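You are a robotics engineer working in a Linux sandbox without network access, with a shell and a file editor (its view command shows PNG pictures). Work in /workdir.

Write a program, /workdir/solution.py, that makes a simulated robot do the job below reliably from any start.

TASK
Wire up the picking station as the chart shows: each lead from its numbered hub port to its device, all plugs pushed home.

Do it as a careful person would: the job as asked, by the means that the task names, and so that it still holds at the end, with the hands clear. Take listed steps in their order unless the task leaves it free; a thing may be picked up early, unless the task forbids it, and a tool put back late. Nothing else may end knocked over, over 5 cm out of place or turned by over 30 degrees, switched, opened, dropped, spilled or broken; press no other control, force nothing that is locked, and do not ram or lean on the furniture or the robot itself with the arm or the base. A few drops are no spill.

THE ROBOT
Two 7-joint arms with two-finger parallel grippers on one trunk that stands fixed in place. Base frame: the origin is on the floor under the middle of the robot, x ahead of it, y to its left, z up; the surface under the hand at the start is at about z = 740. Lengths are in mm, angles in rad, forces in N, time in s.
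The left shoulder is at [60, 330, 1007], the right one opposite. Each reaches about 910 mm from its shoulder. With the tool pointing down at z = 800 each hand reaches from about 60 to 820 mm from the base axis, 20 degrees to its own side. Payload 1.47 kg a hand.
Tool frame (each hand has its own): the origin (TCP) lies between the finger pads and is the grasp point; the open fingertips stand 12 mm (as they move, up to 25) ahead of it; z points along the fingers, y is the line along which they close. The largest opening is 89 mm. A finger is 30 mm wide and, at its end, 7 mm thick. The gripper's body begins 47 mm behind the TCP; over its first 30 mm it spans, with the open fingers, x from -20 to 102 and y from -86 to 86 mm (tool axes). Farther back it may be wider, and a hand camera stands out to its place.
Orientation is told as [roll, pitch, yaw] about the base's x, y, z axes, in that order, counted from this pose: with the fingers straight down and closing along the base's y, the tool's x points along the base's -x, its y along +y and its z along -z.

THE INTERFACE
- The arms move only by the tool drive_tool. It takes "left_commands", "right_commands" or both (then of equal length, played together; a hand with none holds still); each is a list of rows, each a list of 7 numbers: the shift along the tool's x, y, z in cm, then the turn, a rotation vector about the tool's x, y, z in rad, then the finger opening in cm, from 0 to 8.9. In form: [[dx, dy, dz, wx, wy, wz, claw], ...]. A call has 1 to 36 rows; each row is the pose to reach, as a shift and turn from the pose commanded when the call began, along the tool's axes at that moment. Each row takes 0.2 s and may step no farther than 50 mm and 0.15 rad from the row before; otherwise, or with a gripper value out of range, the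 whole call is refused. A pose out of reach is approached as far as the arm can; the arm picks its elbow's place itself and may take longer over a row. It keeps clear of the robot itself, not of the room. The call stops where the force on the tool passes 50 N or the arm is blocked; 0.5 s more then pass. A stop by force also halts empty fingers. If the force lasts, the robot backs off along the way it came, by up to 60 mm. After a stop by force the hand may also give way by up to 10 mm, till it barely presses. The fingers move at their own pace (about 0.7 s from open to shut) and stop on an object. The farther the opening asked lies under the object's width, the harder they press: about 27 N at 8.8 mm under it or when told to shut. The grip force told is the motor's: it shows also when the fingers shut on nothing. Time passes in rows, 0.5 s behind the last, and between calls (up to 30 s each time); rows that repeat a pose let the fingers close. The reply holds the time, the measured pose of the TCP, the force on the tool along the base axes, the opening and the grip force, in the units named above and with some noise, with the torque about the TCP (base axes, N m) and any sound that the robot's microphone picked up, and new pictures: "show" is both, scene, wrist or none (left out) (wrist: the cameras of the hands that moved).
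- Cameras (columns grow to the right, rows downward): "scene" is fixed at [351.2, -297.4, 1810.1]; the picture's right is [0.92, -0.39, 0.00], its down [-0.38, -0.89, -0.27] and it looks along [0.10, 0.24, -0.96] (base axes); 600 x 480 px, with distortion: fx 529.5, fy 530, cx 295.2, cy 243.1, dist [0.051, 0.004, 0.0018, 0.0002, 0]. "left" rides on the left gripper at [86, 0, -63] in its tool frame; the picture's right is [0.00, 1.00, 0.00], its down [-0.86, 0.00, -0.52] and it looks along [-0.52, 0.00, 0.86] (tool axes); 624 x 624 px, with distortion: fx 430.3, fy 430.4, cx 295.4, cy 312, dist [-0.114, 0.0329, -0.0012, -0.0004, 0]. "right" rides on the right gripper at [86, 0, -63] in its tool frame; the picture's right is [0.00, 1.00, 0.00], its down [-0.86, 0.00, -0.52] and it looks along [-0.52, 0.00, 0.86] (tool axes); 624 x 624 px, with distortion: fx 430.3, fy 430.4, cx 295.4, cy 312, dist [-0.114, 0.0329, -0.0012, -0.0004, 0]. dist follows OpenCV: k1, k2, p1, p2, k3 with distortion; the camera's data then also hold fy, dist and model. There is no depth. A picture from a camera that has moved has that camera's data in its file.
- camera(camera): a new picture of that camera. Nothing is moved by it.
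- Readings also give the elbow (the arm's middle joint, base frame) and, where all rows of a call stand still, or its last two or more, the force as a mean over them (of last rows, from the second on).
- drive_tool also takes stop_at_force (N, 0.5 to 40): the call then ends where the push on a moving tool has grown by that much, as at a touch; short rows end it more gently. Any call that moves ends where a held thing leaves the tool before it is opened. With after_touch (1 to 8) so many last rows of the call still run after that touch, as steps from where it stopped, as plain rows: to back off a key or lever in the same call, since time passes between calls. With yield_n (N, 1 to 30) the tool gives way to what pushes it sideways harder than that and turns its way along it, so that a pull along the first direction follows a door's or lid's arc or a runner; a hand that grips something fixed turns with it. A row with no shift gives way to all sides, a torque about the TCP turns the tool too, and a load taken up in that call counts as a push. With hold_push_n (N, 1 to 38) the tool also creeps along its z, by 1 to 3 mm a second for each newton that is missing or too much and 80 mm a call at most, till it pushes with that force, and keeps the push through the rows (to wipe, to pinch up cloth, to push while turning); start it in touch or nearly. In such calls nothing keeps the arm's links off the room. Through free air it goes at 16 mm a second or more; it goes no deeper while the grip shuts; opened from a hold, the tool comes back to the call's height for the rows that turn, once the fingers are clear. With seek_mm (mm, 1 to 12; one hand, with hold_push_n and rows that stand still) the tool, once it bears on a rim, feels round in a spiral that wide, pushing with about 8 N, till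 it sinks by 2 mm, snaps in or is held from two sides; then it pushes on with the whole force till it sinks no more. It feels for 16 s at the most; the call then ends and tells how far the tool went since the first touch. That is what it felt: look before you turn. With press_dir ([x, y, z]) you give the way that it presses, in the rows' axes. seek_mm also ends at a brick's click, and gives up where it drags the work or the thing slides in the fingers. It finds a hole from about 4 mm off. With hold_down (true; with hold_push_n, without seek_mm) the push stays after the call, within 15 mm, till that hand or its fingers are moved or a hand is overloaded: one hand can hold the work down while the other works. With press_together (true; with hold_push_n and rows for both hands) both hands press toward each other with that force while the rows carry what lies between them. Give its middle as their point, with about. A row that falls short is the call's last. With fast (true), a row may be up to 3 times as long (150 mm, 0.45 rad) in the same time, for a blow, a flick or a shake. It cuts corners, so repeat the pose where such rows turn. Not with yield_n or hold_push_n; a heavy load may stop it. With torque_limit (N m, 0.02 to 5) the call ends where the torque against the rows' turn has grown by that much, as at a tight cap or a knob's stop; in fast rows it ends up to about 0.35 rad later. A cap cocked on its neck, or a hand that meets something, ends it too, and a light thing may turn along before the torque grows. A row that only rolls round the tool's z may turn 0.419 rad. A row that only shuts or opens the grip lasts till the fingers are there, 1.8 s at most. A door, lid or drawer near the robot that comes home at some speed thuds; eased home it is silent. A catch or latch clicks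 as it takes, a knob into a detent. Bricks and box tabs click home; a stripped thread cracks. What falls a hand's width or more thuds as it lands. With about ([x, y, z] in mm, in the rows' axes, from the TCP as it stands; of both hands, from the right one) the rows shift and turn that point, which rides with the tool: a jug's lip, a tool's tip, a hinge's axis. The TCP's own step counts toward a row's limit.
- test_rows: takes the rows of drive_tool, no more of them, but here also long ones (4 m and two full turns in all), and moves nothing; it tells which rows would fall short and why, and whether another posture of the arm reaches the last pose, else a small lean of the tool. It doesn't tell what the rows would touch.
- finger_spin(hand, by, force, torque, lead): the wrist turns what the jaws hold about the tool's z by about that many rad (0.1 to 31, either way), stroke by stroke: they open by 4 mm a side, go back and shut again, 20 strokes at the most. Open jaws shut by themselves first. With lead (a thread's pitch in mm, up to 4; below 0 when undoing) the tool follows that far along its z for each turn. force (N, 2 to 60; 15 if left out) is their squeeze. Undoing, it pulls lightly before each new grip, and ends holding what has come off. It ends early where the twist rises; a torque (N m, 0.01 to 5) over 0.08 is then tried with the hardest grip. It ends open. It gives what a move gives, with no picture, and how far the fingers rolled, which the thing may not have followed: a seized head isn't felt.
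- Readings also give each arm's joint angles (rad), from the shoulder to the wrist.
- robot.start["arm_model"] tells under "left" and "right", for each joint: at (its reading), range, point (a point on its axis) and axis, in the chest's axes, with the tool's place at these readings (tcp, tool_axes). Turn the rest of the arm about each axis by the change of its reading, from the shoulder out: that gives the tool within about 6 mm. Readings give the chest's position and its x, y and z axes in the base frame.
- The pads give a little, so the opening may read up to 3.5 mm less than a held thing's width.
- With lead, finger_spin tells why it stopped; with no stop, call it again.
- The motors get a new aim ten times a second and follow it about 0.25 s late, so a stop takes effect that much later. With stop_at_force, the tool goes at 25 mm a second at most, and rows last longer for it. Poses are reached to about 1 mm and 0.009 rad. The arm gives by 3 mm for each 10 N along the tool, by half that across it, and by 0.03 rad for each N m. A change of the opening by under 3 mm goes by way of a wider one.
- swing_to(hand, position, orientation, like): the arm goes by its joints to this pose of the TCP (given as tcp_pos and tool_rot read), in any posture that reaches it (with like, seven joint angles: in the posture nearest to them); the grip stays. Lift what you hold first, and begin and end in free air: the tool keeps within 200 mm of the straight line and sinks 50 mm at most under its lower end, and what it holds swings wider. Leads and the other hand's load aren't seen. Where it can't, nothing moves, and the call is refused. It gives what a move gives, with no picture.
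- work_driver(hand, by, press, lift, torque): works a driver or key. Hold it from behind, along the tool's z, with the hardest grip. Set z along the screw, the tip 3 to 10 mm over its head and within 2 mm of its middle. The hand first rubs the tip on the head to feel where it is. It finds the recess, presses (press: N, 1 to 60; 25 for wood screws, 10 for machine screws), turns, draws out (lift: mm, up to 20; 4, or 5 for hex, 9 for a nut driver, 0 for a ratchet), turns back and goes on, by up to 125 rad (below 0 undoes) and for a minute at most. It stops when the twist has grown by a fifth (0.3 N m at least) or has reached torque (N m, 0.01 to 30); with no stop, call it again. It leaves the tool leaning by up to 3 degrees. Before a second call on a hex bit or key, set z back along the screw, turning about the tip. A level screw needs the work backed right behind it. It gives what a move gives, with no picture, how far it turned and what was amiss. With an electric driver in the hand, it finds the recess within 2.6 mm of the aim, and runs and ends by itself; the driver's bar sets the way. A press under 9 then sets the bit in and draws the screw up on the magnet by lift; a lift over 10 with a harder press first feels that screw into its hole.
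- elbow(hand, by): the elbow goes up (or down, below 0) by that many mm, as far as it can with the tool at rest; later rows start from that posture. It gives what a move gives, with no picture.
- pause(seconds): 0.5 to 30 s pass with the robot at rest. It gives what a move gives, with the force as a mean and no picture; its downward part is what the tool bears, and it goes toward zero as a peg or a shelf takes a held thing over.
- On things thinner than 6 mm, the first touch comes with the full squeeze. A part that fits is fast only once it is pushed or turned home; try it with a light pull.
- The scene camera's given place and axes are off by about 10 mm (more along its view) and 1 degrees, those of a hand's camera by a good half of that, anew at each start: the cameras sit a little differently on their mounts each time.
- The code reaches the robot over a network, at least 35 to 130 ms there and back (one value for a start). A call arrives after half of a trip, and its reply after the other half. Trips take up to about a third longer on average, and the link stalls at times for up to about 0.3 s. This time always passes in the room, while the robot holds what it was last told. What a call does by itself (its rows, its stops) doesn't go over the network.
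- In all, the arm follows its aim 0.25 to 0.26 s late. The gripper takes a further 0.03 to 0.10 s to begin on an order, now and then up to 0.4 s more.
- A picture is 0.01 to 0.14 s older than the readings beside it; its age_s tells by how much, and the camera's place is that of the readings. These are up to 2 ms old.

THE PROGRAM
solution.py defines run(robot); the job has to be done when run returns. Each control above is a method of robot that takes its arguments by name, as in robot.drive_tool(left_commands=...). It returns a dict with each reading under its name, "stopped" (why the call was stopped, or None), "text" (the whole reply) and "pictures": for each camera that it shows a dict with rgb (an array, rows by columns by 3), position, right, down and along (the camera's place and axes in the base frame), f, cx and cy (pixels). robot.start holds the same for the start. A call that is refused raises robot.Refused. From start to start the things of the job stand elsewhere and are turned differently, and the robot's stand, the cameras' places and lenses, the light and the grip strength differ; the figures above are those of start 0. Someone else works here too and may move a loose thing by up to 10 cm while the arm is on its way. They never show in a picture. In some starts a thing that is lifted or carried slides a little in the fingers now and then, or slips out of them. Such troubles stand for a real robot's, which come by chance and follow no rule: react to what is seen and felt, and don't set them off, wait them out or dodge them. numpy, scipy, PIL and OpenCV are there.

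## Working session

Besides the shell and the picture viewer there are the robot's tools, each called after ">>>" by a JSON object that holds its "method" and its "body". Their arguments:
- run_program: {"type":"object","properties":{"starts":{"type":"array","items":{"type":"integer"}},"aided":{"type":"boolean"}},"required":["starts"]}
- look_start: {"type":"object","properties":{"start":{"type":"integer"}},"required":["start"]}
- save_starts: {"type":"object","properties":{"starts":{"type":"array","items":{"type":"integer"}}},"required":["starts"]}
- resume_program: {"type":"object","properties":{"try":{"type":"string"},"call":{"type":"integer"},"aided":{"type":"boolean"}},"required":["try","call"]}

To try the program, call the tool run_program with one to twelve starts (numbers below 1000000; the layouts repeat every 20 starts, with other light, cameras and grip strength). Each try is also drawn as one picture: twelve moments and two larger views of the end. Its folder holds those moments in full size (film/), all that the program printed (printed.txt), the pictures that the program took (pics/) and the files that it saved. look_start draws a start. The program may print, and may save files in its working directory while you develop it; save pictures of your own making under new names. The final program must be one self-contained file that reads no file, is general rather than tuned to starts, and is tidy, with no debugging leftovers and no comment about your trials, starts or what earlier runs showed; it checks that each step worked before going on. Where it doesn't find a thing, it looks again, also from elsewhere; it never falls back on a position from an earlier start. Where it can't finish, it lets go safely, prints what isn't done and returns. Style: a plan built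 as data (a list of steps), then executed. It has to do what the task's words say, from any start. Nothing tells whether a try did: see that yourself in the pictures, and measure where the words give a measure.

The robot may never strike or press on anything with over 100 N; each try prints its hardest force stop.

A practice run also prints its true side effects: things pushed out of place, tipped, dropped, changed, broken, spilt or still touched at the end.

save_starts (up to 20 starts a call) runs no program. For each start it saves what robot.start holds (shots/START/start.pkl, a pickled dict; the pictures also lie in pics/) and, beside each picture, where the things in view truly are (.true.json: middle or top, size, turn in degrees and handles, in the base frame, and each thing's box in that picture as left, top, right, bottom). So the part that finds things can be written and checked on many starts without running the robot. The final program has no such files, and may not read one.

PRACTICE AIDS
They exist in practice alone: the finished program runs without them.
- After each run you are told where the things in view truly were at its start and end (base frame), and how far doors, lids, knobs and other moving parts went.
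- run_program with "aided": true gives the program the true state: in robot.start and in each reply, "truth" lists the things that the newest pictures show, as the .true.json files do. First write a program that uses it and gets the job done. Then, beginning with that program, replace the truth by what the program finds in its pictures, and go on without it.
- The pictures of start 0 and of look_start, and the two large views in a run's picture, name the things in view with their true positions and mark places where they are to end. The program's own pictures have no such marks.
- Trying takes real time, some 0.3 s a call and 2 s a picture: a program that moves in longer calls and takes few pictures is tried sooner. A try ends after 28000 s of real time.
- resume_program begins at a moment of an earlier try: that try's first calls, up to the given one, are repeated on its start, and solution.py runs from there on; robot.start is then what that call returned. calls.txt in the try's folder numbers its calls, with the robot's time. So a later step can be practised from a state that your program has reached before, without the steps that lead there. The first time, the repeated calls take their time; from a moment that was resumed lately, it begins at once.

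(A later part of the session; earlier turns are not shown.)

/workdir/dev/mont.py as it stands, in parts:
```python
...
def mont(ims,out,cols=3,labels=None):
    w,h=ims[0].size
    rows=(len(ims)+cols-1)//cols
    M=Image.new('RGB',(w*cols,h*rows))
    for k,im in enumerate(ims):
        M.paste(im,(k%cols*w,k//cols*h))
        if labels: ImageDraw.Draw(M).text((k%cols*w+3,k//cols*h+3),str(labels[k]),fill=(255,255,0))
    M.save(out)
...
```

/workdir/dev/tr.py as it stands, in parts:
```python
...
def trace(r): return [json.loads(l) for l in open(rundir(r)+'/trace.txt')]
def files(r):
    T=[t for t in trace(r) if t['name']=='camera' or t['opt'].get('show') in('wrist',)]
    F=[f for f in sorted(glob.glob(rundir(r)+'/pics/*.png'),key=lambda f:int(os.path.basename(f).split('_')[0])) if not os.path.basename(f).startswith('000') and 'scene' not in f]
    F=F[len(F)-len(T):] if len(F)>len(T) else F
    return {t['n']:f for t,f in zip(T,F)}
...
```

```bash
uptime; cd /workdir/dev; head -62 ../runs/050_start192/printed.txt | cut -c1-200; python3 - <<'E'
import tr,mont
from PIL import Image
F=tr.files('050_start192');T={t['n']:t for t in tr.trace('050_start192')}
ns=[n for n in F if T[n]['tcp_pos'][2]>960][:16]
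mont.mont([Image.open(F[n]).convert('RGB').crop((0,0,624,450)).resize((470,339),Image.LANCZOS) for n in ns],'/workdir/v/a.png',4,ns)
E
```

```text
 12:51:56 up 19:30,  0 users,  load average: 0.23, 0.10, 0.04
== wire ('green', ('HUB 3', 'ARM LINK')) call 212 t 592.6
  swing left [ 379.4   507.5  1079.1    -0.      0.      3.14] [ 0.69 -0.69 -0.84  2.07 -0.49  1.57 -0.02]
  overview #216 gr[-240.0, -88.4, 6.5]r0.00p0.00h-133m0.16 gr[-240.5, -118.3, 6.5]r0.00p0.00h-140m0.18
  close #219 gr[-240.9, -88.1, 6.5]r0.00p0.00h-132m0.13 gr[-240.8, -118.3, 6.5]r0.00p0.00h-142m0.14
  followed 219 {'white': [181, 316], 'orange': [242]} 20.7
  drag (17, 0) [ 290.64 -236.88  771.17   -0.2     0.17   -2.48] 10.9
  gripped [ 0.06  0.58 -0.47  0.    0.    0.  ] 17.7 [-0.14  0.09  0.13]
   heard 228 pop, pop
  dragged [ 0.5 -0.5 -0.8] 17.7
  overview #235 gr[-182.1, 447.3, 6.5]r0.00p0.00h103m0.25
  close #238 gr[-181.4, 447.3, 8.5]r1.55p0.03h107m0.16
  followed 238 None 20.7
  grip ARM LINK left sides (-6.5, 0) 27.0 [364.25 340.19 769.73   0.    -0.03  -1.28] 0.76 2.25 True
  gripped [-0.05 -0.29 -0.33 -0.   -0.   -0.  ] 12.7 [-0.18  0.02  0.12]
  lay aside at [-201.66  307.38    6.5 ] 1.8628911263943824 {'ARM LINK'}
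  overview #251 gr[-200.6, 311.6, 6.5]r0.00p0.00h91m0.20
  close #254 gr[-200.3, 312.3, 6.5]r0.00p0.00h91m0.13
  followed 254 None 20.7
  hand over ARM LINK left [343.39 233.19 768.34   0.    -0.2   -1.55] 1.2
  gripped [-0.69 -0.19 -0.14  0.    0.    0.  ] 17.4 [ 0.15 -0.03  0.08]
green lead: the plug no longer stands on its edge
  overview #265 gr[-200.4, 312.8, 6.5]r0.00p0.00h91m0.17 gr[-136.8, 50.2, 6.5]r0.00p0.00h-102m0.31
  close #268 gr[-200.2, 313.5, 6.5]r0.00p0.00h91m0.13
  followed 268 {} 23.5
  grip ARM LINK left sides (-6.5, 0) 27.0 [344.13 205.48 767.56   0.     0.    -1.55] 0.86 2.54 True
  gripped [-0.43  0.52 -0.06  0.   -0.    0.  ] 16.8 [0.05 0.01 0.13]
   heard 276 snap
  pushed [-0.23  0.8   0.1  -0.   -0.01 -0.  ] [-1.2  1.9  1.1] snap True
  overview #281 gr[-136.9, 55.8, 6.5]r0.00p0.00h-106m0.20 gr[-133.5, 69.2, 6.5]r0.00p0.00h92m0.37
  close #284 gr[-135.6, 56.0, 10.1]r1.57p-0.12h-106m0.14
  followed 284 {} 31.6
  grip HUB 3 left sides (17, 0) 23 [397.24 -56.81 774.38  -0.35   0.12   1.28] 4.0 8.0 False
  gripped [ 0.46 -0.19 -0.28  0.    0.    0.  ] 13.2 [ 0.07 -0.08 -0.02]
  lay aside at [-135.62   55.98    6.5 ] 4.426529535605813 {'HUB 3'}
  overview #299 gr[-134.2, 56.7, 6.5]r0.00p0.00h-109m0.20
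  close #302 gr[-132.6, 60.6, 10.2]r1.54p-0.15h-106m0.19
  followed 302 {} 31.4
  hand over HUB 3 left [402.81 -57.64 774.1   -0.2   -0.05   1.29] 3.0
  gripped [-0.01 -0.86 -0.4   0.    0.   -0.  ] 13.2 [-0.21 -0.04  0.14]
  taken [-0.32  0.58  0.06 -0.   -0.    0.  ] 17.5 [0.16 1.24 1.28] 13.2
   heard 321 snap
  pushed [-2.77  1.31 -0.12  0.   -0.01 -0.  ] [ 0.7  1.7 -0.1] snap True
== inspect () call 323 t 927.9
  inspect {'BIN CAMERA': np.float64(-0.25), 'GRIPPER DRIVE': np.float64(0.0), 'ARM LINK': np.float64(0.0)} 325
  inspect {'HUB 1': np.float64(-1.5), 'HUB 2': np.float64(-1.25), 'HUB 3': np.float64(-1.5)} 327
  inspect {'HUB 6': np.float64(-1.25), 'HUB 5': None, 'HUB 4': np.float64(-1.5)} 328
HUB 5: there is no plug in HUB 5
  inspect {'SIGNAL LAMP': np.float64(-0.75), 'FORCE SENSOR': np.float64(-0.75), 'WRIST CAMERA': None} 338
WRIST CAMERA: there is no plug in WRIST CAMERA
== make_room ('orange',) call 345 t 985.7
  room #346 
== wire ('orange', ('HUB 5', 'WRIST CAMERA')) call 346 t 988.0
  overview #350 or[-9.2, -59.7, 6.5]r0.00p0.00h-80m0.20 or[-81.9, -153.3, 6.5]r0.00p0.00h-136m0.35
  close #353 or[-9.4, -59.8, 6.5]r0.00p0.00h-82m0.13
  followed 354 None 45.0
  draw out False
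no hand gets at the orange plug
== wire ('orange', ('HUB 5', 'WRIST CAMERA')) call 356 t 1021.9
  overview #357 or[-9.4, -59.5, 6.5]r0.00p0.00h-81m0.22 or[-82.4, -154.1, 6.5]r0.00p0.00h-138m0.35
  close #360 or[-9.4, -59.6, 6.5]r0.00p0.00h-82m0.13
  followed 361 None 45.0
  draw out True
```

View /workdir/v/a.png

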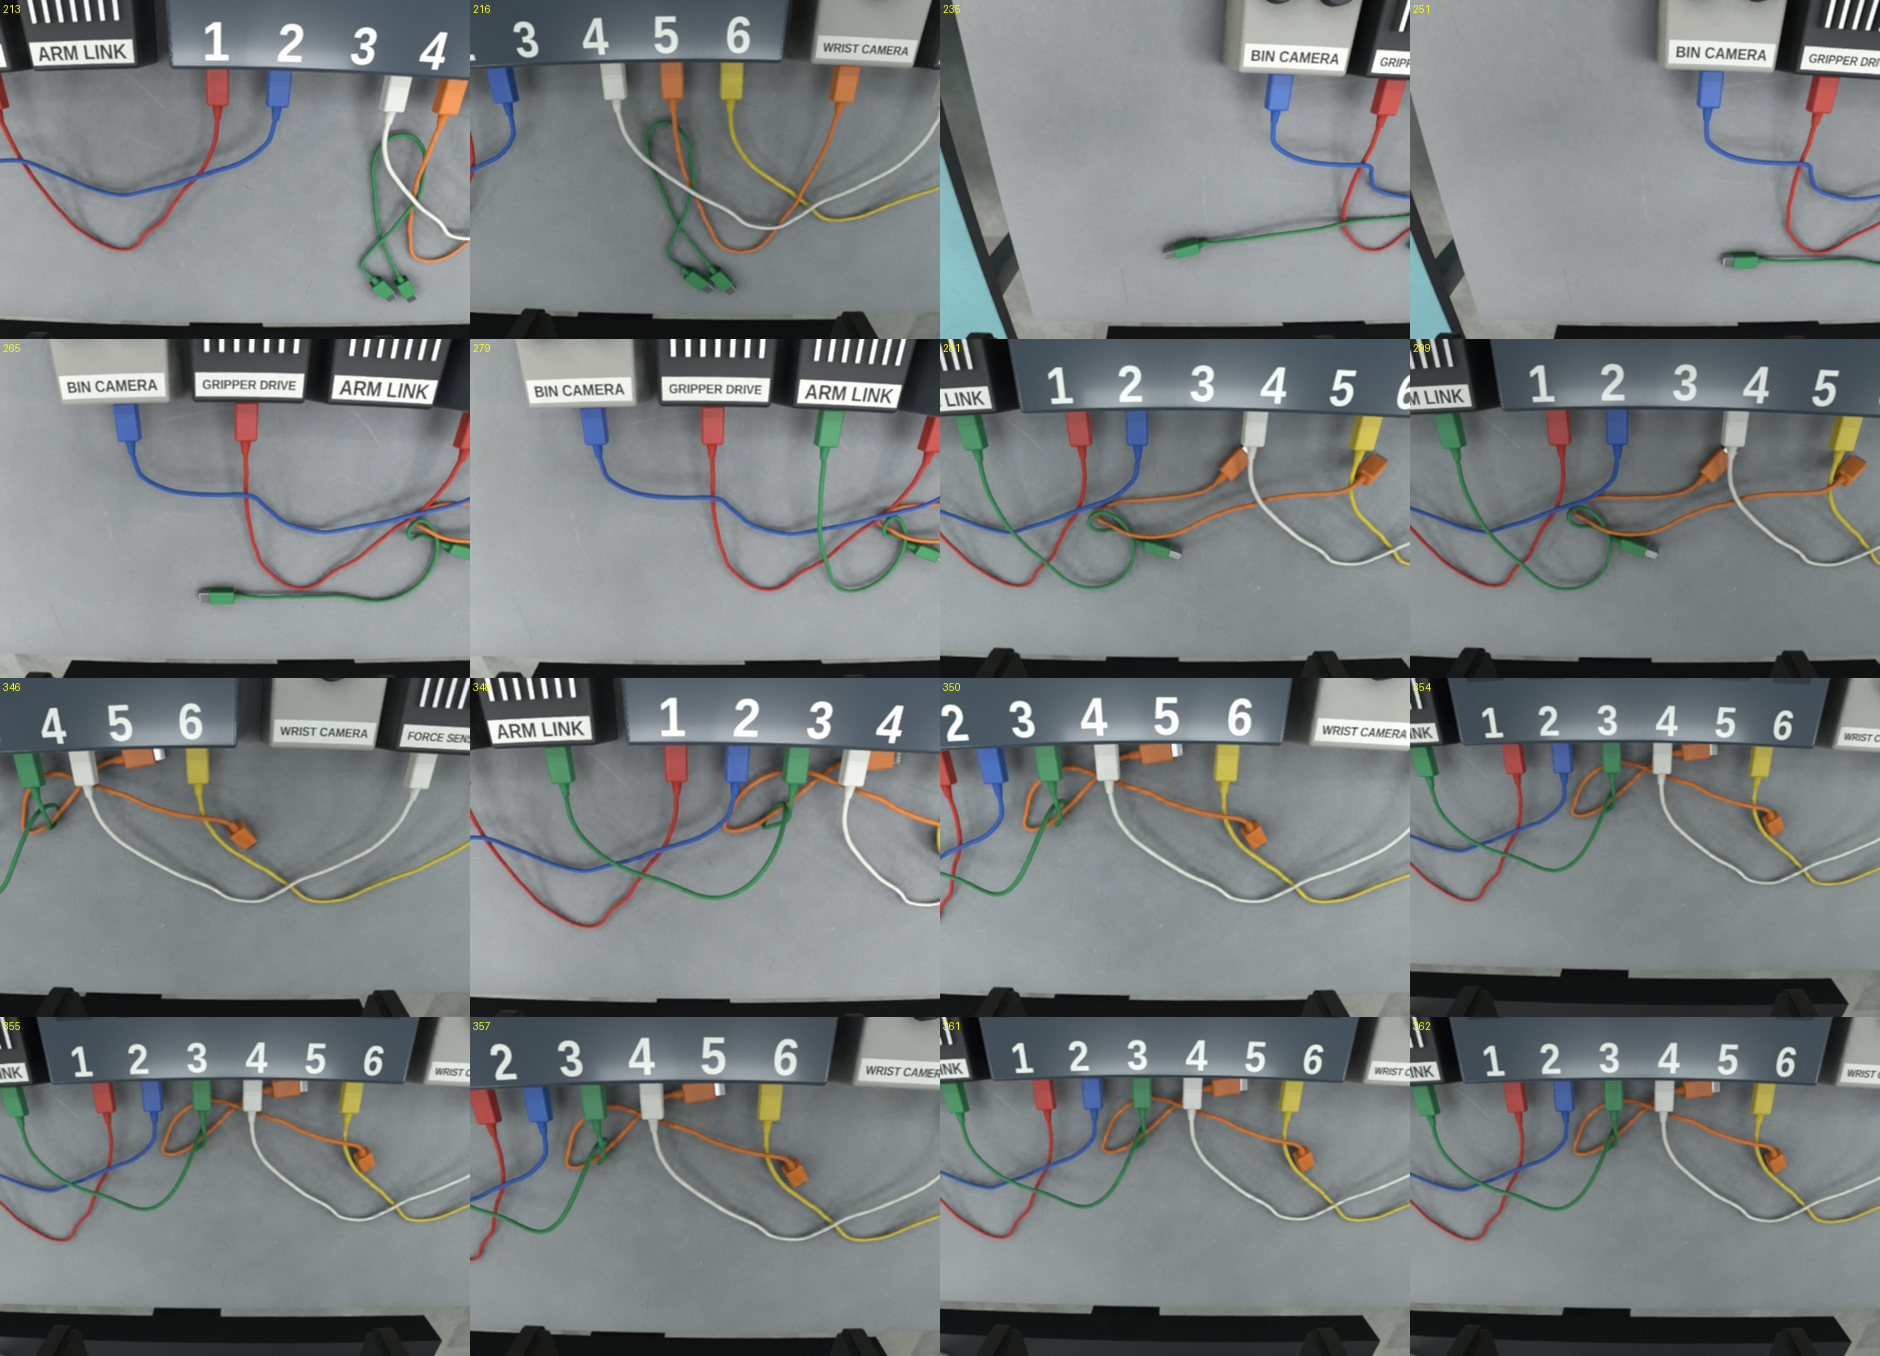

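```bash
cd /workdir/dev; ls; wc -l p*.py; cat p4_job.py
```

```text
ba0.pkl
ba0.py
base.py
build.py
c1.py
c2.py
c3.py
c4.py
c5.py
c6.py
cam.py
chk.py
e_draw.py
e_hand.py
e_mirror.py
e_tip.py
e_tip2.py
ed.py
exp1.py
exp2.py
final23.py
holes.py
kin.py
lay.py
lg.sh
m1.py
m2.py
mont.py
off.py
old13
old14
old15
old16
old17
old18
old19
old20
old21
old22
old23
ov.py
p1_model.py
p2_see.py
p3_hand.py
p4_job.py
p5_dev.py
recal.py
res.py
s.py
s_bg.py
s_old.py
t1.py
t2.py
tr.py
w1.py
w10.py
w11.py
w12.py
w13.py
w14.py
w15.py
w16.py
w17.py
w18.py
w2.py
w2.txt
w3.py
w4.py
w5.py
w6.py
w7.py
w8.py
w9.py
  205 p1_model.py
  460 p2_see.py
  390 p3_hand.py
  716 p4_job.py
   37 p5_dev.py
 1808 total
# ---------------------------------------------------------------- the steps

SEARCH_POSES = ((330, 70, 1020, 0, -0.3, 0), (280, 160, 1020, 0, -0.4, 0), (430, 120, 1000, 0, -0.3, 0))
CALIBRATION_POSES = (  # of the left hand, in the station's frame
    (-130, 70, 100, 0, -0.45, 0.1), (-75, 110, 130, 0.4, 0.05, 0.2), (-120, 300, 105, 0, -0.4, 0.3),
    (-90, 230, 110, -0.3, -0.1, 1.1), (-90, 100, 108, -0.42, 0, 1.57),
    (-90, 70, 108, 0.42, 0, -1.57), (-90, 200, 110, 0.35, -0.1, -1.3),
)
CLOSE_LOOKS = (  # of the hand, from the plug: away from the camera, sideways, up
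    (-10, 55, 115), (55, 0, 115), (-10, -55, 115),
)
DRAWN_FREE = (-190, 460, BODY[2], 0, 0, np.pi / 2)  # where the left hand drags a plug, in the station's frame
DETOUR = 4.0     # cost of laying a plug down first
ATTEMPTS = 5     # for each socket and stage
TUGS = 3         # for each step
CROWDED, HOPELESS = 14.0, 80.0  # costs of a grip
CARRY_HEIGHT, DRAG_HEIGHT = 100.0, 70.0
PUSH = 18.0
OVERSHOOT = 15.0  # of a push's aim, so that the yielding arm builds up that force


class Job:
    def __init__(self, robot):
        self.robot = robot
        self.hands = [Hand(robot, "left"), Hand(robot, "right")]
        self.station = None
        self.seated = {}     # socket: colour
        self.last_left = {}  # colour: how far to the left its loose plugs were last seen
        self.laid = {}       # colour: the spot where a plug was laid aside, and its socket
        self.begun = set()   # the leads whose wiring has begun
        self.failed = []     # grips that did not work in this step
        self.pinched = []    # where leads were tugged or dragged in this step
        self.on_edge = set()  # the sockets whose plugs were felt to stand on their edges
        self.inspected = False

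    # ------------------------------------------------------------ getting about

    def rest(self, hand):
        """Bring an arm to its side, into its usual posture."""
        pose = mirrored(REST, hand.sign)
        if not hand.is_at(pose, 30):
            hand.move(*hand.route(pose))
        if not hand.is_at(pose, 30) or np.abs(hand.joints - REST_JOINTS).max() > 0.9:
            print("  swing", hand.side, hand.pose, hand.joints)  # DEV
            if hand.pose[2] < pose[2] - 80:
                hand.move(levelled(hand.pose), stop_at_force=6)
                hand.move(at_height(hand.pose, pose[2] - 80))
            if hand.pose[2] < TABLE_LEVEL + 90:
                raise Trouble(f"the {hand.side} hand does not come up from the table")
            hand.swing(pose, REST_JOINTS)

    def use(self, hand):
        """Get the other arm out of this one's way, and unwind this one if its shoulder is twisted far."""
        for other in self.hands:
            if other is not hand:
                self.rest(other)
        if np.abs(hand.joints[[0, 2]]).max() > 2:
            self.rest(hand)
        return hand

    def hand_for(self, pose):
        return self.use(min(self.hands, key=lambda hand: np.linalg.norm(hand.span(pose))))

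    def see(self, hand, pose):
        """A labelled picture from this pose, without the plugs that are home."""
        view = hand.look(pose).classify(self.station)
        for socket, colour in self.seated.items():
            corners = lattice((BOOT_END - 2, BODY[0]), (-11.5, 11.5), (-9.5, 9.5))
            view.hide(place(self.station.seat(socket), corners), colour)
        return view

    def withdraw(self, height=TRAVEL_HEIGHT - 20):
        """Let go of whatever a hand holds near the table, and lift the hands clear."""
        for hand in self.hands:
            if hand.opening == 0:
                if hand.width > 1:
                    low = at_height(hand.pose, TABLE_LEVEL + FINGER_TIP + 6)
                    hand.move(off_the_table(low, PLUG_OPENING, self.station), step=5, stop_at_force=3)
                hand.give_way(12)
                hand.grip(max(PLUG_OPENING, hand.width + 6))
            hand.rise(height)

    def park(self):
        self.withdraw(ABOVE_LEADS)
        for hand in self.hands:
            self.rest(hand)

    def recover(self, trouble):
        print(trouble)
        try:
            self.park()
        except Trouble as further:
            print(further)

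    # ------------------------------------------------------------ the station

    def measure_station(self):
        for hand in self.hands:
            hand.mount = np.zeros(6)
        self.find_station()
        self.calibrate()

    def find_station(self):
        views = (hand.view(self.robot.start) for hand in self.hands if self.station is None)
        further = (self.use(hand).look(mirrored(pose, hand.sign)) for hand in self.hands for pose in SEARCH_POSES)
        for view in itertools.chain(views, further):
            matched, station = recognise_station(view)
            print("station", matched)  # DEV
            if matched > 5.5:
                self.station = station
                return
        raise Trouble("the row of sockets was not found")

    def calibrate(self):
        """Measure the station and both cameras' mounts from close pictures of the sockets."""
        shots = []
        for hand in self.hands:
            self.use(hand)
            for pose in CALIBRATION_POSES:
                picture = hand.look(self.station.pose_at(*mirrored(pose, hand.sign))).picture
                shots.append((hand.side, picture, dark_holes(picture["rgb"])))
        frontal = shots[::len(CALIBRATION_POSES)]
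        for chosen, within, leeway in ((frontal, 22, 3), (shots, 16, 10), (shots, 8, 10)):
            self.fit_station(chosen, within, leeway=leeway)
        self.station = Station(*self.station.pose[:2], self.feel_table(), self.station.heading)
        if self.fit_station(shots, 3, leeway=0.15, wobble=0.07) > 0.6:
            raise Trouble("the sockets do not lie as expected")

    def fit_station(self, shots, within, **leeways):
        mounts = {hand.side: hand.mount for hand in self.hands}
        sightings = [(side, picture, match_holes(View(picture, mounts[side]), holes, self.station, within))
                     for side, picture, holes in shots]
        if any(np.mean([len(pairs) for side, _, pairs in sightings if side == own]) < 1.5 for own in mounts):
            raise Trouble("too few sockets were seen from close by")
        sightings = [sighting for sighting in sightings if sighting[2]]
        self.station, mounts, error = adjust(self.station, mounts, sightings, **leeways)
        print("calibration", self.station.pose * [1, 1, 1, 0, 0, 1000], round(error, 2), *[m * [1, 1, 1, 1e3, 1e3, 1e3] for m in mounts.values()], [len(s[2]) for s in sightings])  # DEV
        for hand in self.hands:
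            hand.mount = mounts[hand.side]
        return error

    def feel_table(self):
        """Touch a bare spot with the fingertips. Returns the table's level."""
        view = self.overview(-250)
        spots = place(self.station.pose, lattice(np.arange(-170, -79, 10), np.arange(-400, -99, 10), [0]))
        patch = lattice(*[np.arange(-32, 33, 2)] * 2, [0])
        taken = (view.label_at(view.project(spots[:, None] + patch)[0]) != BARE).sum(1)
        for spot in spots[taken.argsort()[:40:15]]:
            touch = np.r_[spot + [0, 0, FINGER_TIP], 0, 0, -np.pi / 2]
            hand = self.hand_for(touch)
            hand.opening = PLUG_OPENING
            hand.approach(lifted(touch, 20))
            stopped = hand.move(lifted(touch, -6), step=1.5, hold=2, stop_at_force=3)["stopped"]
            level = hand.pose[2] - FINGER_TIP
            print("  table", level, hand.force, hand.pose)  # DEV
            self.withdraw()
            if stopped and abs(level - self.station.table) < 2.5:
                return level
        raise Trouble("the table was not felt where it was seen")

    # ------------------------------------------------------------ finding loose plugs

    def overview(self, left, ahead=70, up=260):
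        """Look out over the table from above the sockets."""
        pose = self.station.pose_at(-ahead, left, up, yaw=np.pi)
        hand = self.hand_for(pose)
        hand.opening = WIDE_OPEN
        return self.see(hand, pose)

    def sightings(self, colour):
        """Yield (plugs, view) for each overview that shows loose plugs of this colour, doubtful ones late."""
        first = self.last_left.get(colour, midway(colour))
        lefts = [first, *sorted((-400, -200, 0, 200, 400), key=lambda left: abs(left - first))]
        for ahead, up in ((70, 260), (170, 200)):
            doubtful = []
            for left in lefts:
                view = self.overview(left, ahead, up)
                plugs = find_plugs(view, colour, self.station)
                seen_at = self.station.local(plugs[0].pose[:3])[1] if plugs else left
                if abs(seen_at - left) > 150:
                    view = self.overview(np.clip(seen_at, -400, 400), ahead, up)
                    plugs = find_plugs(view, colour, self.station)
                self.report("overview", plugs, view)  # DEV
                if plugs and min(map(self.doubt, plugs)) < DOUBTFUL:
                    yield plugs, view
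                elif plugs:
                    doubtful.append((plugs, view))
            yield from sorted(doubtful, key=lambda sighting: min(map(self.doubt, sighting[0])))

    def doubt(self, plug):
        """A plug's misfit, and more for each grip that failed at its place."""
        return plug.misfit + 0.07 * sum(plug.gap(grip.spot) < 10 for grip in self.failed)

    def examine(self, plug):
        """Measure a plug from close by. Returns it with the clutter around it, or None if it is not there."""
        hand = self.hand_for(np.r_[plug.pose[:2], self.station.table + 60, 0, 0, 0])
        hand.opening = PLUG_OPENING
        yaw = hand.middle_yaw(plug.pose)
        yaw += np.clip(wrap(plug.pose[5] + np.pi - yaw), -2.1, 2.1)
        views, corners = [], place(plug.pose, BODY_CORNERS)
        for offset in CLOSE_LOOKS:
            pose = compose(np.r_[plug.pose[:2], self.station.table, 0, 0, yaw], np.r_[offset, 0, 0, 0])
            for _ in range(12):
                if self.station.hides(corners[self.station.in_front(corners) > 2], place(pose, CAMERA)).any():
                    pose[:3] -= 7 * self.station.inward
            while self.station.clearance(place(pose, gripper_shell(hand.opening))) < 15:
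                pose[:3] += [0, 0, 8] - 2 * self.station.inward
            views.append(self.see(hand, pose))
        fits = [fit for colour in CHART for fit in measure_plugs(views, colour, self.station, plug.pose)]
        self.report("close", fits, views[-1])  # DEV
        own = [fit for fit in fits if fit.colour == plug.colour and fit.gap(plug.pose) < 45]
        if not own:
            return None
        plug = min(own, key=lambda fit: fit.misfit + max(fit.gap(plug.pose) - 10, 0) / 100)
        others = [fit for fit in fits if fit.gap(plug.pose) > 12 or fit.colour not in (plug.colour, "white")]
        return plug, clutter_around(plug, views, others + self.seated_plugs(), self.station)

    def seated_plugs(self):
        return [Plug(colour, self.station.seat(socket), 0.0) for socket, colour in self.seated.items()]

    def open_sockets(self, colour):
        return sorted((socket for socket in CHART[colour] if socket not in self.seated), key=SOCKETS.get)

    def drag(self, plug, socket):
        """From 1, where a loose lead would be dragged along behind this plug, to -1, where it would unfold."""
        loose = len(self.open_sockets(plug.colour)) == 2
        return loose * np.sin(plug.pose[5] - self.station.heading) * np.sign(SOCKETS[socket] - midway(plug.colour))

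    def pair_off(self, plugs):
        """Give each plug of a lead an open socket, so that the lead's legs do not cross."""
        colour = plugs[0].colour
        sockets = self.open_sockets(colour)
        plugs = sorted((plug for plug in plugs if plug.misfit < plugs[0].misfit + 0.2), key=self.doubt)
        if len(sockets) < 2:
            return [(plug, sockets[0]) for plug in plugs]
        spot, socket = self.laid.get(colour, (None, None))
        if socket and min(plug.gap(spot) for plug in plugs) < 35:
            plugs.sort(key=lambda plug: plug.gap(spot))
            sockets.sort(key=lambda other: other != socket)
        elif len(plugs) < 2:
            sockets.sort(key=lambda other: self.drag(plugs[0], other))
        elif plugs[0].to_the_left(plugs[1].pose) < plugs[1].to_the_left(plugs[0].pose):
            plugs.reverse()
        return list(zip(plugs, sockets))

    def locate(self, colour, sockets):
        """Find the handiest loose plug for these sockets. Returns it, its clutter, its socket and an overview."""
        def effort(pair):
            plug, socket = pair
            clutter = solid_clutter([other for other in plugs if other is not plug])
            cost = self.choose_grip(plug, clutter, socket, DETOUR)[0] + 2.2 * self.drag(*pair) + 12 * self.doubt(plug)
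            ahead = self.station.in_front(plug.pose[:3])
            return cost + ahead / 80 - max(ELBOW_ROOM - 20 - ahead, 0) / 4

        for plugs, view in self.sightings(colour):
            for plug, socket in sorted(self.pair_off(plugs), key=effort):
                found = socket in sockets and self.examine(plug)
                if found:
                    self.last_left[colour] = self.station.local(found[0].pose[:3])[1]
                    return (*found, socket, view)
        return None

    def in_the_way(self, colour):
        """Like locate, for a plug of another lead that lies where this lead is going to hang."""
        def distance(pair):
            return self.station.beside_loop(colour, pair[0].pose[:3])

        view = self.overview(midway(colour))
        leads = [find_plugs(view, other, self.station) for other in CHART
                 if other != colour and self.open_sockets(other)]
        self.report("room", sum(leads, []), view)  # DEV
        for plug, socket in sorted((pair for plugs in leads if plugs for pair in self.pair_off(plugs)), key=distance):
            found = self.doubt(plug) < DOUBTFUL and distance((plug, socket)) < 1.05 and self.examine(plug)
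            if found:
                return (*found, socket, view)
        return None

    def follow(self, plug, view):
        """The course of this plug's lead, or None, with the overview that shows it."""
< truncated lines 360-510 >
...  if all(np.linalg.norm(tug.first[:2] - spot) > 20 for spot in self.pinched)
                and all(self.station.beside_loop(other, tug.last[:3]) > 1 for other in clear_of)]
        if not tugs or len(self.pinched) >= TUGS:
            return False
        best = min(tugs, key=lambda tug: tug.cost)
        hand, first, last = best.hand, best.first, best.last
        self.pinched.append(first[:2])
        print("  tug", round(best.cost, 1), hand.side, self.station.local(first[:3]), self.station.local(last[:3]), first[5])  # DEV
        self.use(hand).opening = CABLE_OPENING
        hand.approach(lifted(first, 20))
        hand.move(first, step=5, hold=1, stop_at_force=4)
        hand.grip(0)
        print("  pinched", hand.pose - hand.wound(first), hand.width, hand.force)  # DEV
        if hand.width > 1:
            hand.move(at_height(first, last[2]), last, step=8, stop_at_force=5)
        print("  tugged", hand.pose - hand.wound(last), hand.width, hand.force)  # DEV
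        self.withdraw(ABOVE_LEADS)
        return True

    def draw_out(self, plug, view):
        """Draw a plug that the fingers do not get at into the open by its cable. Returns whether that was tried."""
        cable, view = self.follow(plug, view)
        print("  draw out", cable is not None)  # DEV
        return cable is not None and self.tug(plug.colour, [(cable, 45)], view)

    def unthread(self, plug, clutter, view):
        """If this lead is threaded through a finished one, draw it back out. Returns whether that was tried."""
        colour = plug.colour
        finished = [other for other in CHART if not self.open_sockets(other) and (
            side_by_side(colour, other) or self.failed and self.station.beside_loop(other, plug.pose[:3]) < 0.85)]
        cable, view = self.follow(plug, view) if finished else (None, view)
        if finished: print("  followed", CALLS[0], None if cable is None else {other: passes_under(view, cable, other, self.station) for other in CHART if other != colour and passes_under(view, cable, other, self.station)}, round(follow_cable.cost, 1))  # DEV
        courses = () if cable is None else (cable, cable[::-1])[:len(self.open_sockets(colour))]
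        passes = [(course, passes_under(view, course, other, self.station)) for course in courses for other in finished]
        threaded = [(course, crossings[0]) for course, crossings in passes if len(crossings) % 2]
        if threaded and len(courses) == 2 and self.drag_free(plug, clutter):
            return True
        return self.tug(colour, threaded, view, clear_of=finished)

    # ------------------------------------------------------------ sockets

    def push(self, hand, home):
        aim = home + np.r_[OVERSHOOT * self.station.inward, 0, 0, 0]
        return hand.move(aim, step=1.5, hold=2, stop_at_force=PUSH)

    def push_home(self, hand, home):
        """Push the held plug in, till the hand is at home or past it. Returns whether the plug snapped in."""
        reply = self.push(hand, home)
        print("  pushed", hand.pose - hand.wound(home), hand.force, reply.get("heard"), bool(reply["stopped"]))  # DEV
        if "snap" not in reply.get("heard", "") and reply["stopped"] and hand.width > WIDTHS["sides"][0]:
            direction = self.station.inward @ turn(hand.pose[3:]) @ TOOL_AXES
            reply = hand.drive([hand.aim] * 3, hold_push_n=PUSH, seek_mm=4, press_dir=direction.tolist())
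            print("  sought", hand.pose - hand.wound(home), hand.force, reply.get("heard"), reply["stopped"])  # DEV
        return "snap" in reply.get("heard", "") and (home - hand.pose)[:3] @ self.station.inward < 5

    def plug_in(self, plug, grip, held, socket):
        """Take the held plug to its socket and push it home. If that fails, put it back."""
        hand, seat = grip.hand, self.station.seat(socket)
        ready = compose(before_socket(seat, plug.colour), invert(held))
        level = self.station.table + CARRY_HEIGHT
        with self.or_put_back(grip):
            self.carry(hand, ready, level)
            hand.go(ready, step=10, hold=1, stop_at_force=6)
            hand.settle(ready)
            if not self.push_home(hand, compose(seat, invert(held))):
                hand.move(ready, step=5)
                hand.move(at_height(ready, level), step=15, stop_at_force=6)
                raise Trouble(f"the plug did not go into {socket}")
        self.seated[socket] = plug.colour
        hand.grip(PLUG_OPENING)
        aside = unplace(seat, compose(hand.pose, held)[:3])[1]
        self.station = Station(*self.station.pose_at(0, 0.25 * np.clip(aside, -1.5, 1.5), 0)[[0, 1, 2, 5]])

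    def take_over(self, giver, taker, pose):
        """Shut the taker's fingers on the plug that the giver holds out, and bring the empty hand to rest."""
        empty, taker.opening = taker, PLUG_OPENING
        try:
            taker.go(backed_off(pose, 60), within=12, stop_at_force=10)
            taker.go(pose, step=5, hold=1, stop_at_force=4)
            taker.settle(pose)
            taker.grip(0)
            print("  taken", taker.pose - taker.wound(pose), taker.width, taker.force, giver.width)  # DEV
            if not SQUARE_GRIP[0] < taker.width < SQUARE_GRIP[1]:
                raise Trouble("the other hand did not get the plug by its sides")
            empty = giver
        finally:
            empty.grip(PLUG_OPENING)
            empty.move(backed_off(empty.pose, 50), step=10)
            self.rest(empty)

    def hand_over(self, plug, clutter, socket):
        """Plug in a plug that its twisted cable keeps on its edge: one hand lifts it, the other takes it by its sides.

        Returns whether there was a way to do it.
        """
        def meeting(hand, held):
            return compose(self.station.pose_at(-100, left, 120, roll=-hand.sign * np.pi / 4), invert(held))

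        self.on_edge.discard(socket)
        left = np.clip(midway(plug.colour), -110, 110)
        grasp = backed_off(TAKING, FINGER_TIP - 4)
        upright = Plug(plug.colour, unrolled(plug.pose), plug.misfit)
        for grip in grips_for(upright, self.hands, clutter, self.station, GIVING):
            giver, taker = sorted(self.hands, key=lambda hand: hand is not grip.hand)
            if (grip.cost < CROWDED and giver.carries(grip.pose, meeting(giver, grip.held(plug, grip.pose)))
                    and taker.reaches(compose(self.station.seat(socket), grasp))):
                break
        else:
            return False
        print("  hand over", socket, giver.side, grip.pose, round(grip.cost, 1))  # DEV
        spot = self.station.pose_at(-200, left, BODY[2])
        taken = Grip(taker, HOLDS[0], off_the_table(compose(spot, grasp), PLUG_OPENING, self.station), spot, 0)
        with self.attempt(plug, grip):
            offer = meeting(giver, self.pick(plug, grip))
            if giver.width > SQUARE_GRIP[0]:
                raise Trouble("the plug no longer stands on its edge")
            with self.or_put_back(grip):
                self.carry(giver, offer, offer[2])
                giver.settle(offer)
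                self.take_over(giver, taker, meeting(taker, invert(grasp)))
            self.plug_in(plug, taken, invert(grasp), socket)
        return True

    def handle(self, plug, clutter, socket, view, detour):
        """Plug a plug in, or lay it in the open if that costs less. Returns whether it was laid down."""
        _, grip, direct = self.choose_grip(plug, clutter, socket, detour)
        if (not grip or grip.cost > CROWDED) and self.draw_out(plug, view):
            return False
        if not grip or grip.cost > HOPELESS:
            raise Trouble(f"no hand gets at the {plug.colour} plug")
        print("  grip", socket, grip.hand.side, grip.hold.part, grip.hold.spot, grip.hold.opening, grip.pose, round(grip.cost, 2), round(_, 2), direct)  # DEV
        with self.attempt(plug, grip):
            held = self.pick(plug, grip)
            if grip.hold.part == "sides" and grip.hand.width < SQUARE_GRIP[0] and plug.colour in FLAT_TIPPED:
                self.on_edge.add(socket)
            direct = direct and socket not in self.on_edge and grip.hand.width <= SQUARE_GRIP[1]
            if direct:
                self.plug_in(plug, grip, held, socket)
            elif grip.hold.part == "ends" and self.station.corners(plug.pose):
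                self.slide_out(plug, grip)
            else:
                self.lay_aside(plug, grip, held, socket, view)
        return not direct and grip not in self.failed

    def make_room(self, colour):
        """Move other leads' plugs out from where this lead is going to hang."""
        self.begun.add(colour)
        self.failed, self.pinched = [], []
        for _ in range(4):
            found = self.open_sockets(colour) and self.in_the_way(colour)
            if not found:
                return
            self.handle(*found, detour=0)

    def wire(self, colour, sockets):
        """Plug a lead into these sockets. The more often a plug was laid aside, the less that is preferred."""
        self.failed, self.pinched, self.on_edge = [], [], set()
        detours = dict.fromkeys(sockets, DETOUR)
        for _ in range(ATTEMPTS * len(sockets)):
            if all(socket in self.seated for socket in sockets):
                return
            self.inspected = False
            found = self.locate(colour, sockets)
            if not found:
                raise Trouble(f"no loose {colour} plug was found")
            plug, clutter, socket, view = found
            if self.unthread(plug, clutter, view) or socket in self.on_edge and self.hand_over(plug, clutter, socket):
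                continue
            twins = twins_beside(plug, view, self.station)  # one that lies against the station is drawn away first
            cramped = any(self.station.in_front(twin.pose[:3]) < ELBOW_ROOM / 2 for twin in twins)
            detours[socket] += 1.5 * self.handle(*found, detours[socket] - cramped * DETOUR)

    def grip_in_socket(self, hand, socket, out):
        """Shut the fingers on the plug that sticks out of this socket by so much, and note if it is missing."""
        pose = compose(self.station.seat(socket), np.array([-6.5 - out, 0, 0, 0, 0.17, np.pi]))
        pose = backed_off(pose, FINGER_TIP - 4)
        self.use(hand).opening = PLUG_OPENING
        hand.approach(lifted(pose, 25))
        hand.go(pose, step=5, hold=1, stop_at_force=5)
        hand.grip(0)
        if hand.width < WIDTHS["sides"][0]:
            del self.seated[socket]
            hand.grip(PLUG_OPENING)
            raise Trouble(f"there is no plug in {socket}")

    def press_again(self, socket, out):
        hand = self.hand_for(lifted(self.station.seat(socket), FINGER_TIP))
        self.grip_in_socket(hand, socket, out)
        pose = hand.pose  # DEV
        self.push(hand, hand.pose + np.r_[out * self.station.inward, 0, 0, 0])
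        print("  pressed again", socket, hand.pose - hand.wound(pose), hand.force)  # DEV
        hand.grip(PLUG_OPENING)
        self.withdraw()

    def start_over(self, colour):
        """If only one plug of this lead would go in, take it out again and draw the whole lead free by it."""
        if len(self.open_sockets(colour)) != 1:
            return
        socket = next(socket for socket in CHART[colour] if socket in self.seated)
        seat, hand = self.station.seat(socket), self.hand_beside(colour)
        self.grip_in_socket(hand, socket, 0)
        held = compose(invert(hand.pose), seat)
        self.inspected = False
        clear = compose(before_socket(seat, colour, 12), invert(held))
        hand.move(clear, step=2, hold=2, stop_at_force=PUSH + 7)
        print("  unplugged", socket, hand.pose - hand.wound(clear), hand.width, hand.force)  # DEV
        if not hand.is_at(clear, 8):
            hand.grip(PLUG_OPENING)
            raise Trouble(f"the plug did not come out of {socket}")
        del self.seated[socket]
        self.drag_out(colour, hand, held, CARRY_HEIGHT)

    def inspect(self):
        """Look down on the sockets: press home what sticks out, and note what is missing."""
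        if self.inspected:
            return
        checked = True
        for left in (295, 70, -70, -295):
            pose = self.station.pose_at(-85, left, 160, pitch=0.3, yaw=np.pi)
            hand = self.hand_for(pose)
            hand.opening = WIDE_OPEN
            view = hand.look(pose).classify(self.station)
            outs = {socket: sticks_out(view, colour, self.station.seat(socket))
                    for socket, colour in self.seated.items()
                    if abs(SOCKETS[socket] - left) < 100 and SOCKETS[socket] * left > 0}
            flush = min([out for out in outs.values() if out is not None] + [1.2])
            print("  inspect", outs, CALLS[0])  # DEV
            for socket, out in outs.items():
                if out is not None and out < flush + 0.9:
                    continue
                checked = False
                try:
                    self.press_again(socket, out or 0)
                except Trouble as trouble:
                    self.recover(f"{socket}: {trouble}")
        self.inspected = checked

    def report(self, what, plugs, view):  # DEV
        print(f"  {what} #{CALLS[0]}", " ".join(f"{p.colour[:2]}{self.station.local(p.pose[:3]).round(1).tolist()}r{p.pose[3]:.2f}p{p.pose[4]:.2f}h{np.degrees(wrap(p.pose[5])):.0f}m{p.misfit:.2f}" for p in plugs))  # DEV


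@dataclass(frozen=True)
class Step:
    name: str
    arguments: tuple = ()
    tries: int = 2
    vital: bool = False


def make_plan():
    """Measure the station, wire each lead and look the work over. Later rounds mend what is amiss."""
    wiring = []
    for colour, sockets in STAGES:
        if sockets == CHART[colour]:
            wiring.append(Step("make_room", (colour,)))
        wiring.append(Step("wire", (colour, sockets)))
    wiring.append(Step("inspect"))
    freeing = [Step("start_over", (colour,)) for colour in CHART]
    return [Step("measure_station", tries=3, vital=True), *wiring * 2, *freeing, *wiring * 2, Step("park")]


def execute(job, step):
    """Returns whether the step went through."""
    for _ in range(step.tries):
        try:
            dev_step(job, step.name, step.arguments)  # DEV
            getattr(job, step.name)(*step.arguments)
            return True
        except Trouble as trouble:
            job.recover(trouble)
    return False


def run(robot):
    robot = Recorder(robot)  # DEV
    job = Job(robot)
    plan = make_plan()
    plan = dev_plan(job, plan)  # DEV
    for step in plan:
        if not execute(job, step) and step.vital:
            break
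    dev_step(job, "end", ())  # DEV
    if STEPS: return print("seated", job.seated)  # DEV
    for colour, sockets in CHART.items():
        for socket in sockets:
            if socket not in job.seated:
                print(f"Not done: the {colour} lead is not plugged into {socket}")
```

```bash
cd /workdir/dev; sed -n 275,440p p4_job.py
```

```text
                return (*found, socket, view)
        return None

    def follow(self, plug, view):
        """The course of this plug's lead, or None, with the overview that shows it."""
        ends = [self.station.seat(socket) for socket in CHART[plug.colour] if socket in self.seated]
        ends += [twin.pose for twin in find_plugs(view, plug.colour, self.station) if twin.gap(plug.pose) > 13.5]
        if not ends:
            return None, view
        cable = follow_cable(view, plug, ends[0], self.station)
        if cable is None:
            lefts = self.station.local([plug.pose[:3], place(plug.pose, [-220, 0, 0]), ends[0][:3]])[:, 1]
            view = self.overview(np.clip((lefts.min() + lefts.max()) / 2, -400, 400), up=310)
            cable = follow_cable(view, plug, ends[0], self.station)
        return cable, view

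    # ------------------------------------------------------------ handling loose plugs

    def choose_grip(self, plug, clutter, socket, detour):
        """The least cost, its grip, and whether the plug is to go straight into the socket with that grip."""
        seat = self.station.seat(socket)
        best = (np.inf, None, False)
        for grip in grips_for(plug, self.hands, clutter, self.station):
            cost = grip.cost + 1.5 * sum(map(grip.likeness, self.failed))
            if cost + detour < best[0]:
                best = (cost + detour, grip, False)
            cost += grip.hand.strain(seat)
            if cost < best[0] and grip.plugs_in(plug, seat, self.station):
                best = (cost, grip, True)
        return best

    @contextmanager
    def attempt(self, plug, grip):
        """Lift the hands clear after the work with this grip. If there is trouble, note the grip and recover."""
        try:
            yield
            self.withdraw()
        except Trouble as trouble:
            self.failed.append(grip)
            self.recover(f"{plug.colour} lead: {trouble}")

    def pick(self, plug, grip):
        """Shut the fingers on the plug. Returns its pose in the hand."""
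        hand = self.use(grip.hand)
        hand.opening = grip.hold.opening
        hand.approach(backed_off(grip.pose, 20))
        stopped = hand.move(grip.pose, step=5, hold=1, stop_at_force=6)["stopped"]
        if not stopped and not hand.is_at(grip.pose, 2.5):
            hand.move(grip.pose, hold=1, stop_at_force=4)
        if not hand.is_at(grip.pose, 2.5):
            raise Trouble("the fingers did not get down beside the plug")
        hand.settle(grip.pose)
        hand.grip(0)
        print("  gripped", hand.pose - hand.wound(grip.pose), hand.width, hand.force)  # DEV
        least, most = WIDTHS[grip.hold.part]
        if not least < hand.width < most:
            width = hand.width
            hand.grip(grip.hold.opening)
            raise Trouble(f"the fingers shut to {width:.0f} mm, not on the plug's {grip.hold.part}")
        held = grip.held(plug, hand.pose)
        if grip.hold.part == "sides" and hand.width > SQUARE_GRIP[1]:  # off the table, it turns flat to the fingers
            hand.move(lifted(hand.pose, 10), step=5, hold=3, stop_at_force=6)
            print("  squared", hand.width)  # DEV
        return held

    def carry(self, hand, target, level):
        """Bring the hand with its plug over the target, at this level or above, without tugging at the cable."""
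        width, shell = hand.width, gripper_shell(PLUG_OPENING)
        way = np.linspace(hand.pose, hand.wound(target), 20)
        while level < TABLE_LEVEL + TRAVEL_HEIGHT and any(
                self.station.clearance(place(at_height(pose, level), shell)) < 4 for pose in way):
            level += 10
        hand.go(at_height(hand.pose, level), at_height(target, level), step=15, hold=1, stop_at_force=6)
        if hand.width < min(width, 2 * BODY[1]) - 2:
            raise Trouble("the plug slipped out of the fingers")

    def put_down(self, hand, target, opening):
        """Carry the held plug low to where the hand is at the target, and let go."""
        self.carry(hand, target, max(hand.pose[2], target[2] + 25))
        hand.move(lifted(target, 8), step=10, stop_at_force=4)
        hand.move(target, step=3, stop_at_force=3)
        hand.grip(opening)
        hand.move(backed_off(hand.pose, 18), step=6, stop_at_force=6)

    @contextmanager
    def or_put_back(self, grip):
        """If there is trouble, lay the plug down where this grip took it."""
        try:
            yield
        except Trouble:
            if grip.hand.width > WIDTHS["sides"][0]:
                self.put_down(grip.hand, lifted(grip.pose, 2), grip.hold.opening)
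            raise

    def lay_aside(self, plug, grip, held, socket, view):
        """Lay the held plug down in the open, where it can be taken for its socket."""
        def handy(start):
            if socket in self.on_edge:
                return any(giver.reaches(start) and taker.reaches(end) for giver, taker in (hands, hands[::-1]))
            return any(other.carries(start, end) for other in hands)

        hand, hands, end = grip.hand, self.hands, compose(self.station.seat(socket), HALF_TURN)
        opening = min(grip.hold.opening, hand.width + 8)
        for spot in free_spots(plug, view, self.station, self.begun)[:1000]:
            target = off_the_table(compose(spot, invert(held)), opening, self.station)
            if (handy(compose(spot, HALF_TURN)) and hand.carries(grip.pose, target)
                    and self.station.clearance(place(target, gripper_shell(opening))) > 5):
                print("  lay aside at", self.station.local(spot[:3]), spot[5], self.on_edge)  # DEV
                self.laid[plug.colour] = spot, socket
                return self.put_down(hand, target, opening)
        raise Trouble("there is no free place to lay the plug")

    def slide_out(self, plug, grip):
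        """Slide the held plug away from the station. The fingers push the lead's other plug along."""
        by = ELBOW_ROOM - self.station.in_front(plug.pose[:3])
        grip.hand.move(lifted(grip.pose, 1) - np.r_[by * self.station.inward, 0, 0, 0], step=5, stop_at_force=5)
        grip.hand.grip(grip.hold.opening)
        grip.hand.move(backed_off(grip.hand.pose, 18), step=6, stop_at_force=6)

    def hand_beside(self, colour):
        return max(self.hands, key=lambda hand: hand.sign * midway(colour))

    def far_out(self, hand, held):
        """The hand's pose that lays the held plug so far out that its lead slides free of the others."""
        spot = self.station.pose_at(*mirrored(DRAWN_FREE, hand.sign))
        return off_the_table(compose(spot, invert(held)), PLUG_OPENING, self.station)

    def drag_out(self, colour, hand, held, height):
        """Drag a loose lead far out by the held plug, which is then meant for the lead's device."""
        target = self.far_out(hand, held)
        self.last_left[colour] = self.station.local(target[:3])[1]
        self.laid[colour] = compose(target, held), CHART[colour][1]
        self.carry(hand, target, self.station.table + height)
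        print("  dragged", hand.force, hand.width)  # DEV
        self.put_down(hand, target, PLUG_OPENING)
        self.withdraw(ABOVE_LEADS)

    def drag_free(self, plug, clutter):
        """Take this plug and drag its lead out from among the others. Returns whether there was a way to do it."""
        hand = self.hand_beside(plug.colour)
        grips = (grip for grip in grips_for(plug, [hand], clutter, self.station)
                 if grip.hold.part == "sides" and grip.cost < CROWDED
                 and hand.carries(grip.pose, self.far_out(hand, grip.held(plug, grip.pose))))
        grip = next(grips, None)
        if not grip or len(self.pinched) >= TUGS - 1:
            return False
        self.pinched.append(plug.pose[:2])
        print("  drag", grip.hold.spot, grip.pose, round(grip.cost, 1))  # DEV
        with self.attempt(plug, grip):
            self.drag_out(plug.colour, hand, self.pick(plug, grip), DRAG_HEIGHT)
        return True

    def tug(self, colour, courses, view, clear_of=()):
        """Draw a plug back past the crossing on one of these courses. Returns whether there was a way to do it."""
        tugs = [tug for course in courses for tug in tugs_for(*course, colour, view, self.hands, self.station)
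                if all(np.linalg.norm(tug.first[:2] - spot) > 20 for spot in self.pinched)
                and all(self.station.beside_loop(other, tug.last[:3]) > 1 for other in clear_of)]
        if not tugs or len(self.pinched) >= TUGS:
            return False
        best = min(tugs, key=lambda tug: tug.cost)
        hand, first, last = best.hand, best.first, best.last
        self.pinched.append(first[:2])
        print("  tug", round(best.cost, 1), hand.side, self.station.local(first[:3]), self.station.local(last[:3]), first[5])  # DEV
        self.use(hand).opening = CABLE_OPENING
        hand.approach(lifted(first, 20))
        hand.move(first, step=5, hold=1, stop_at_force=4)
```

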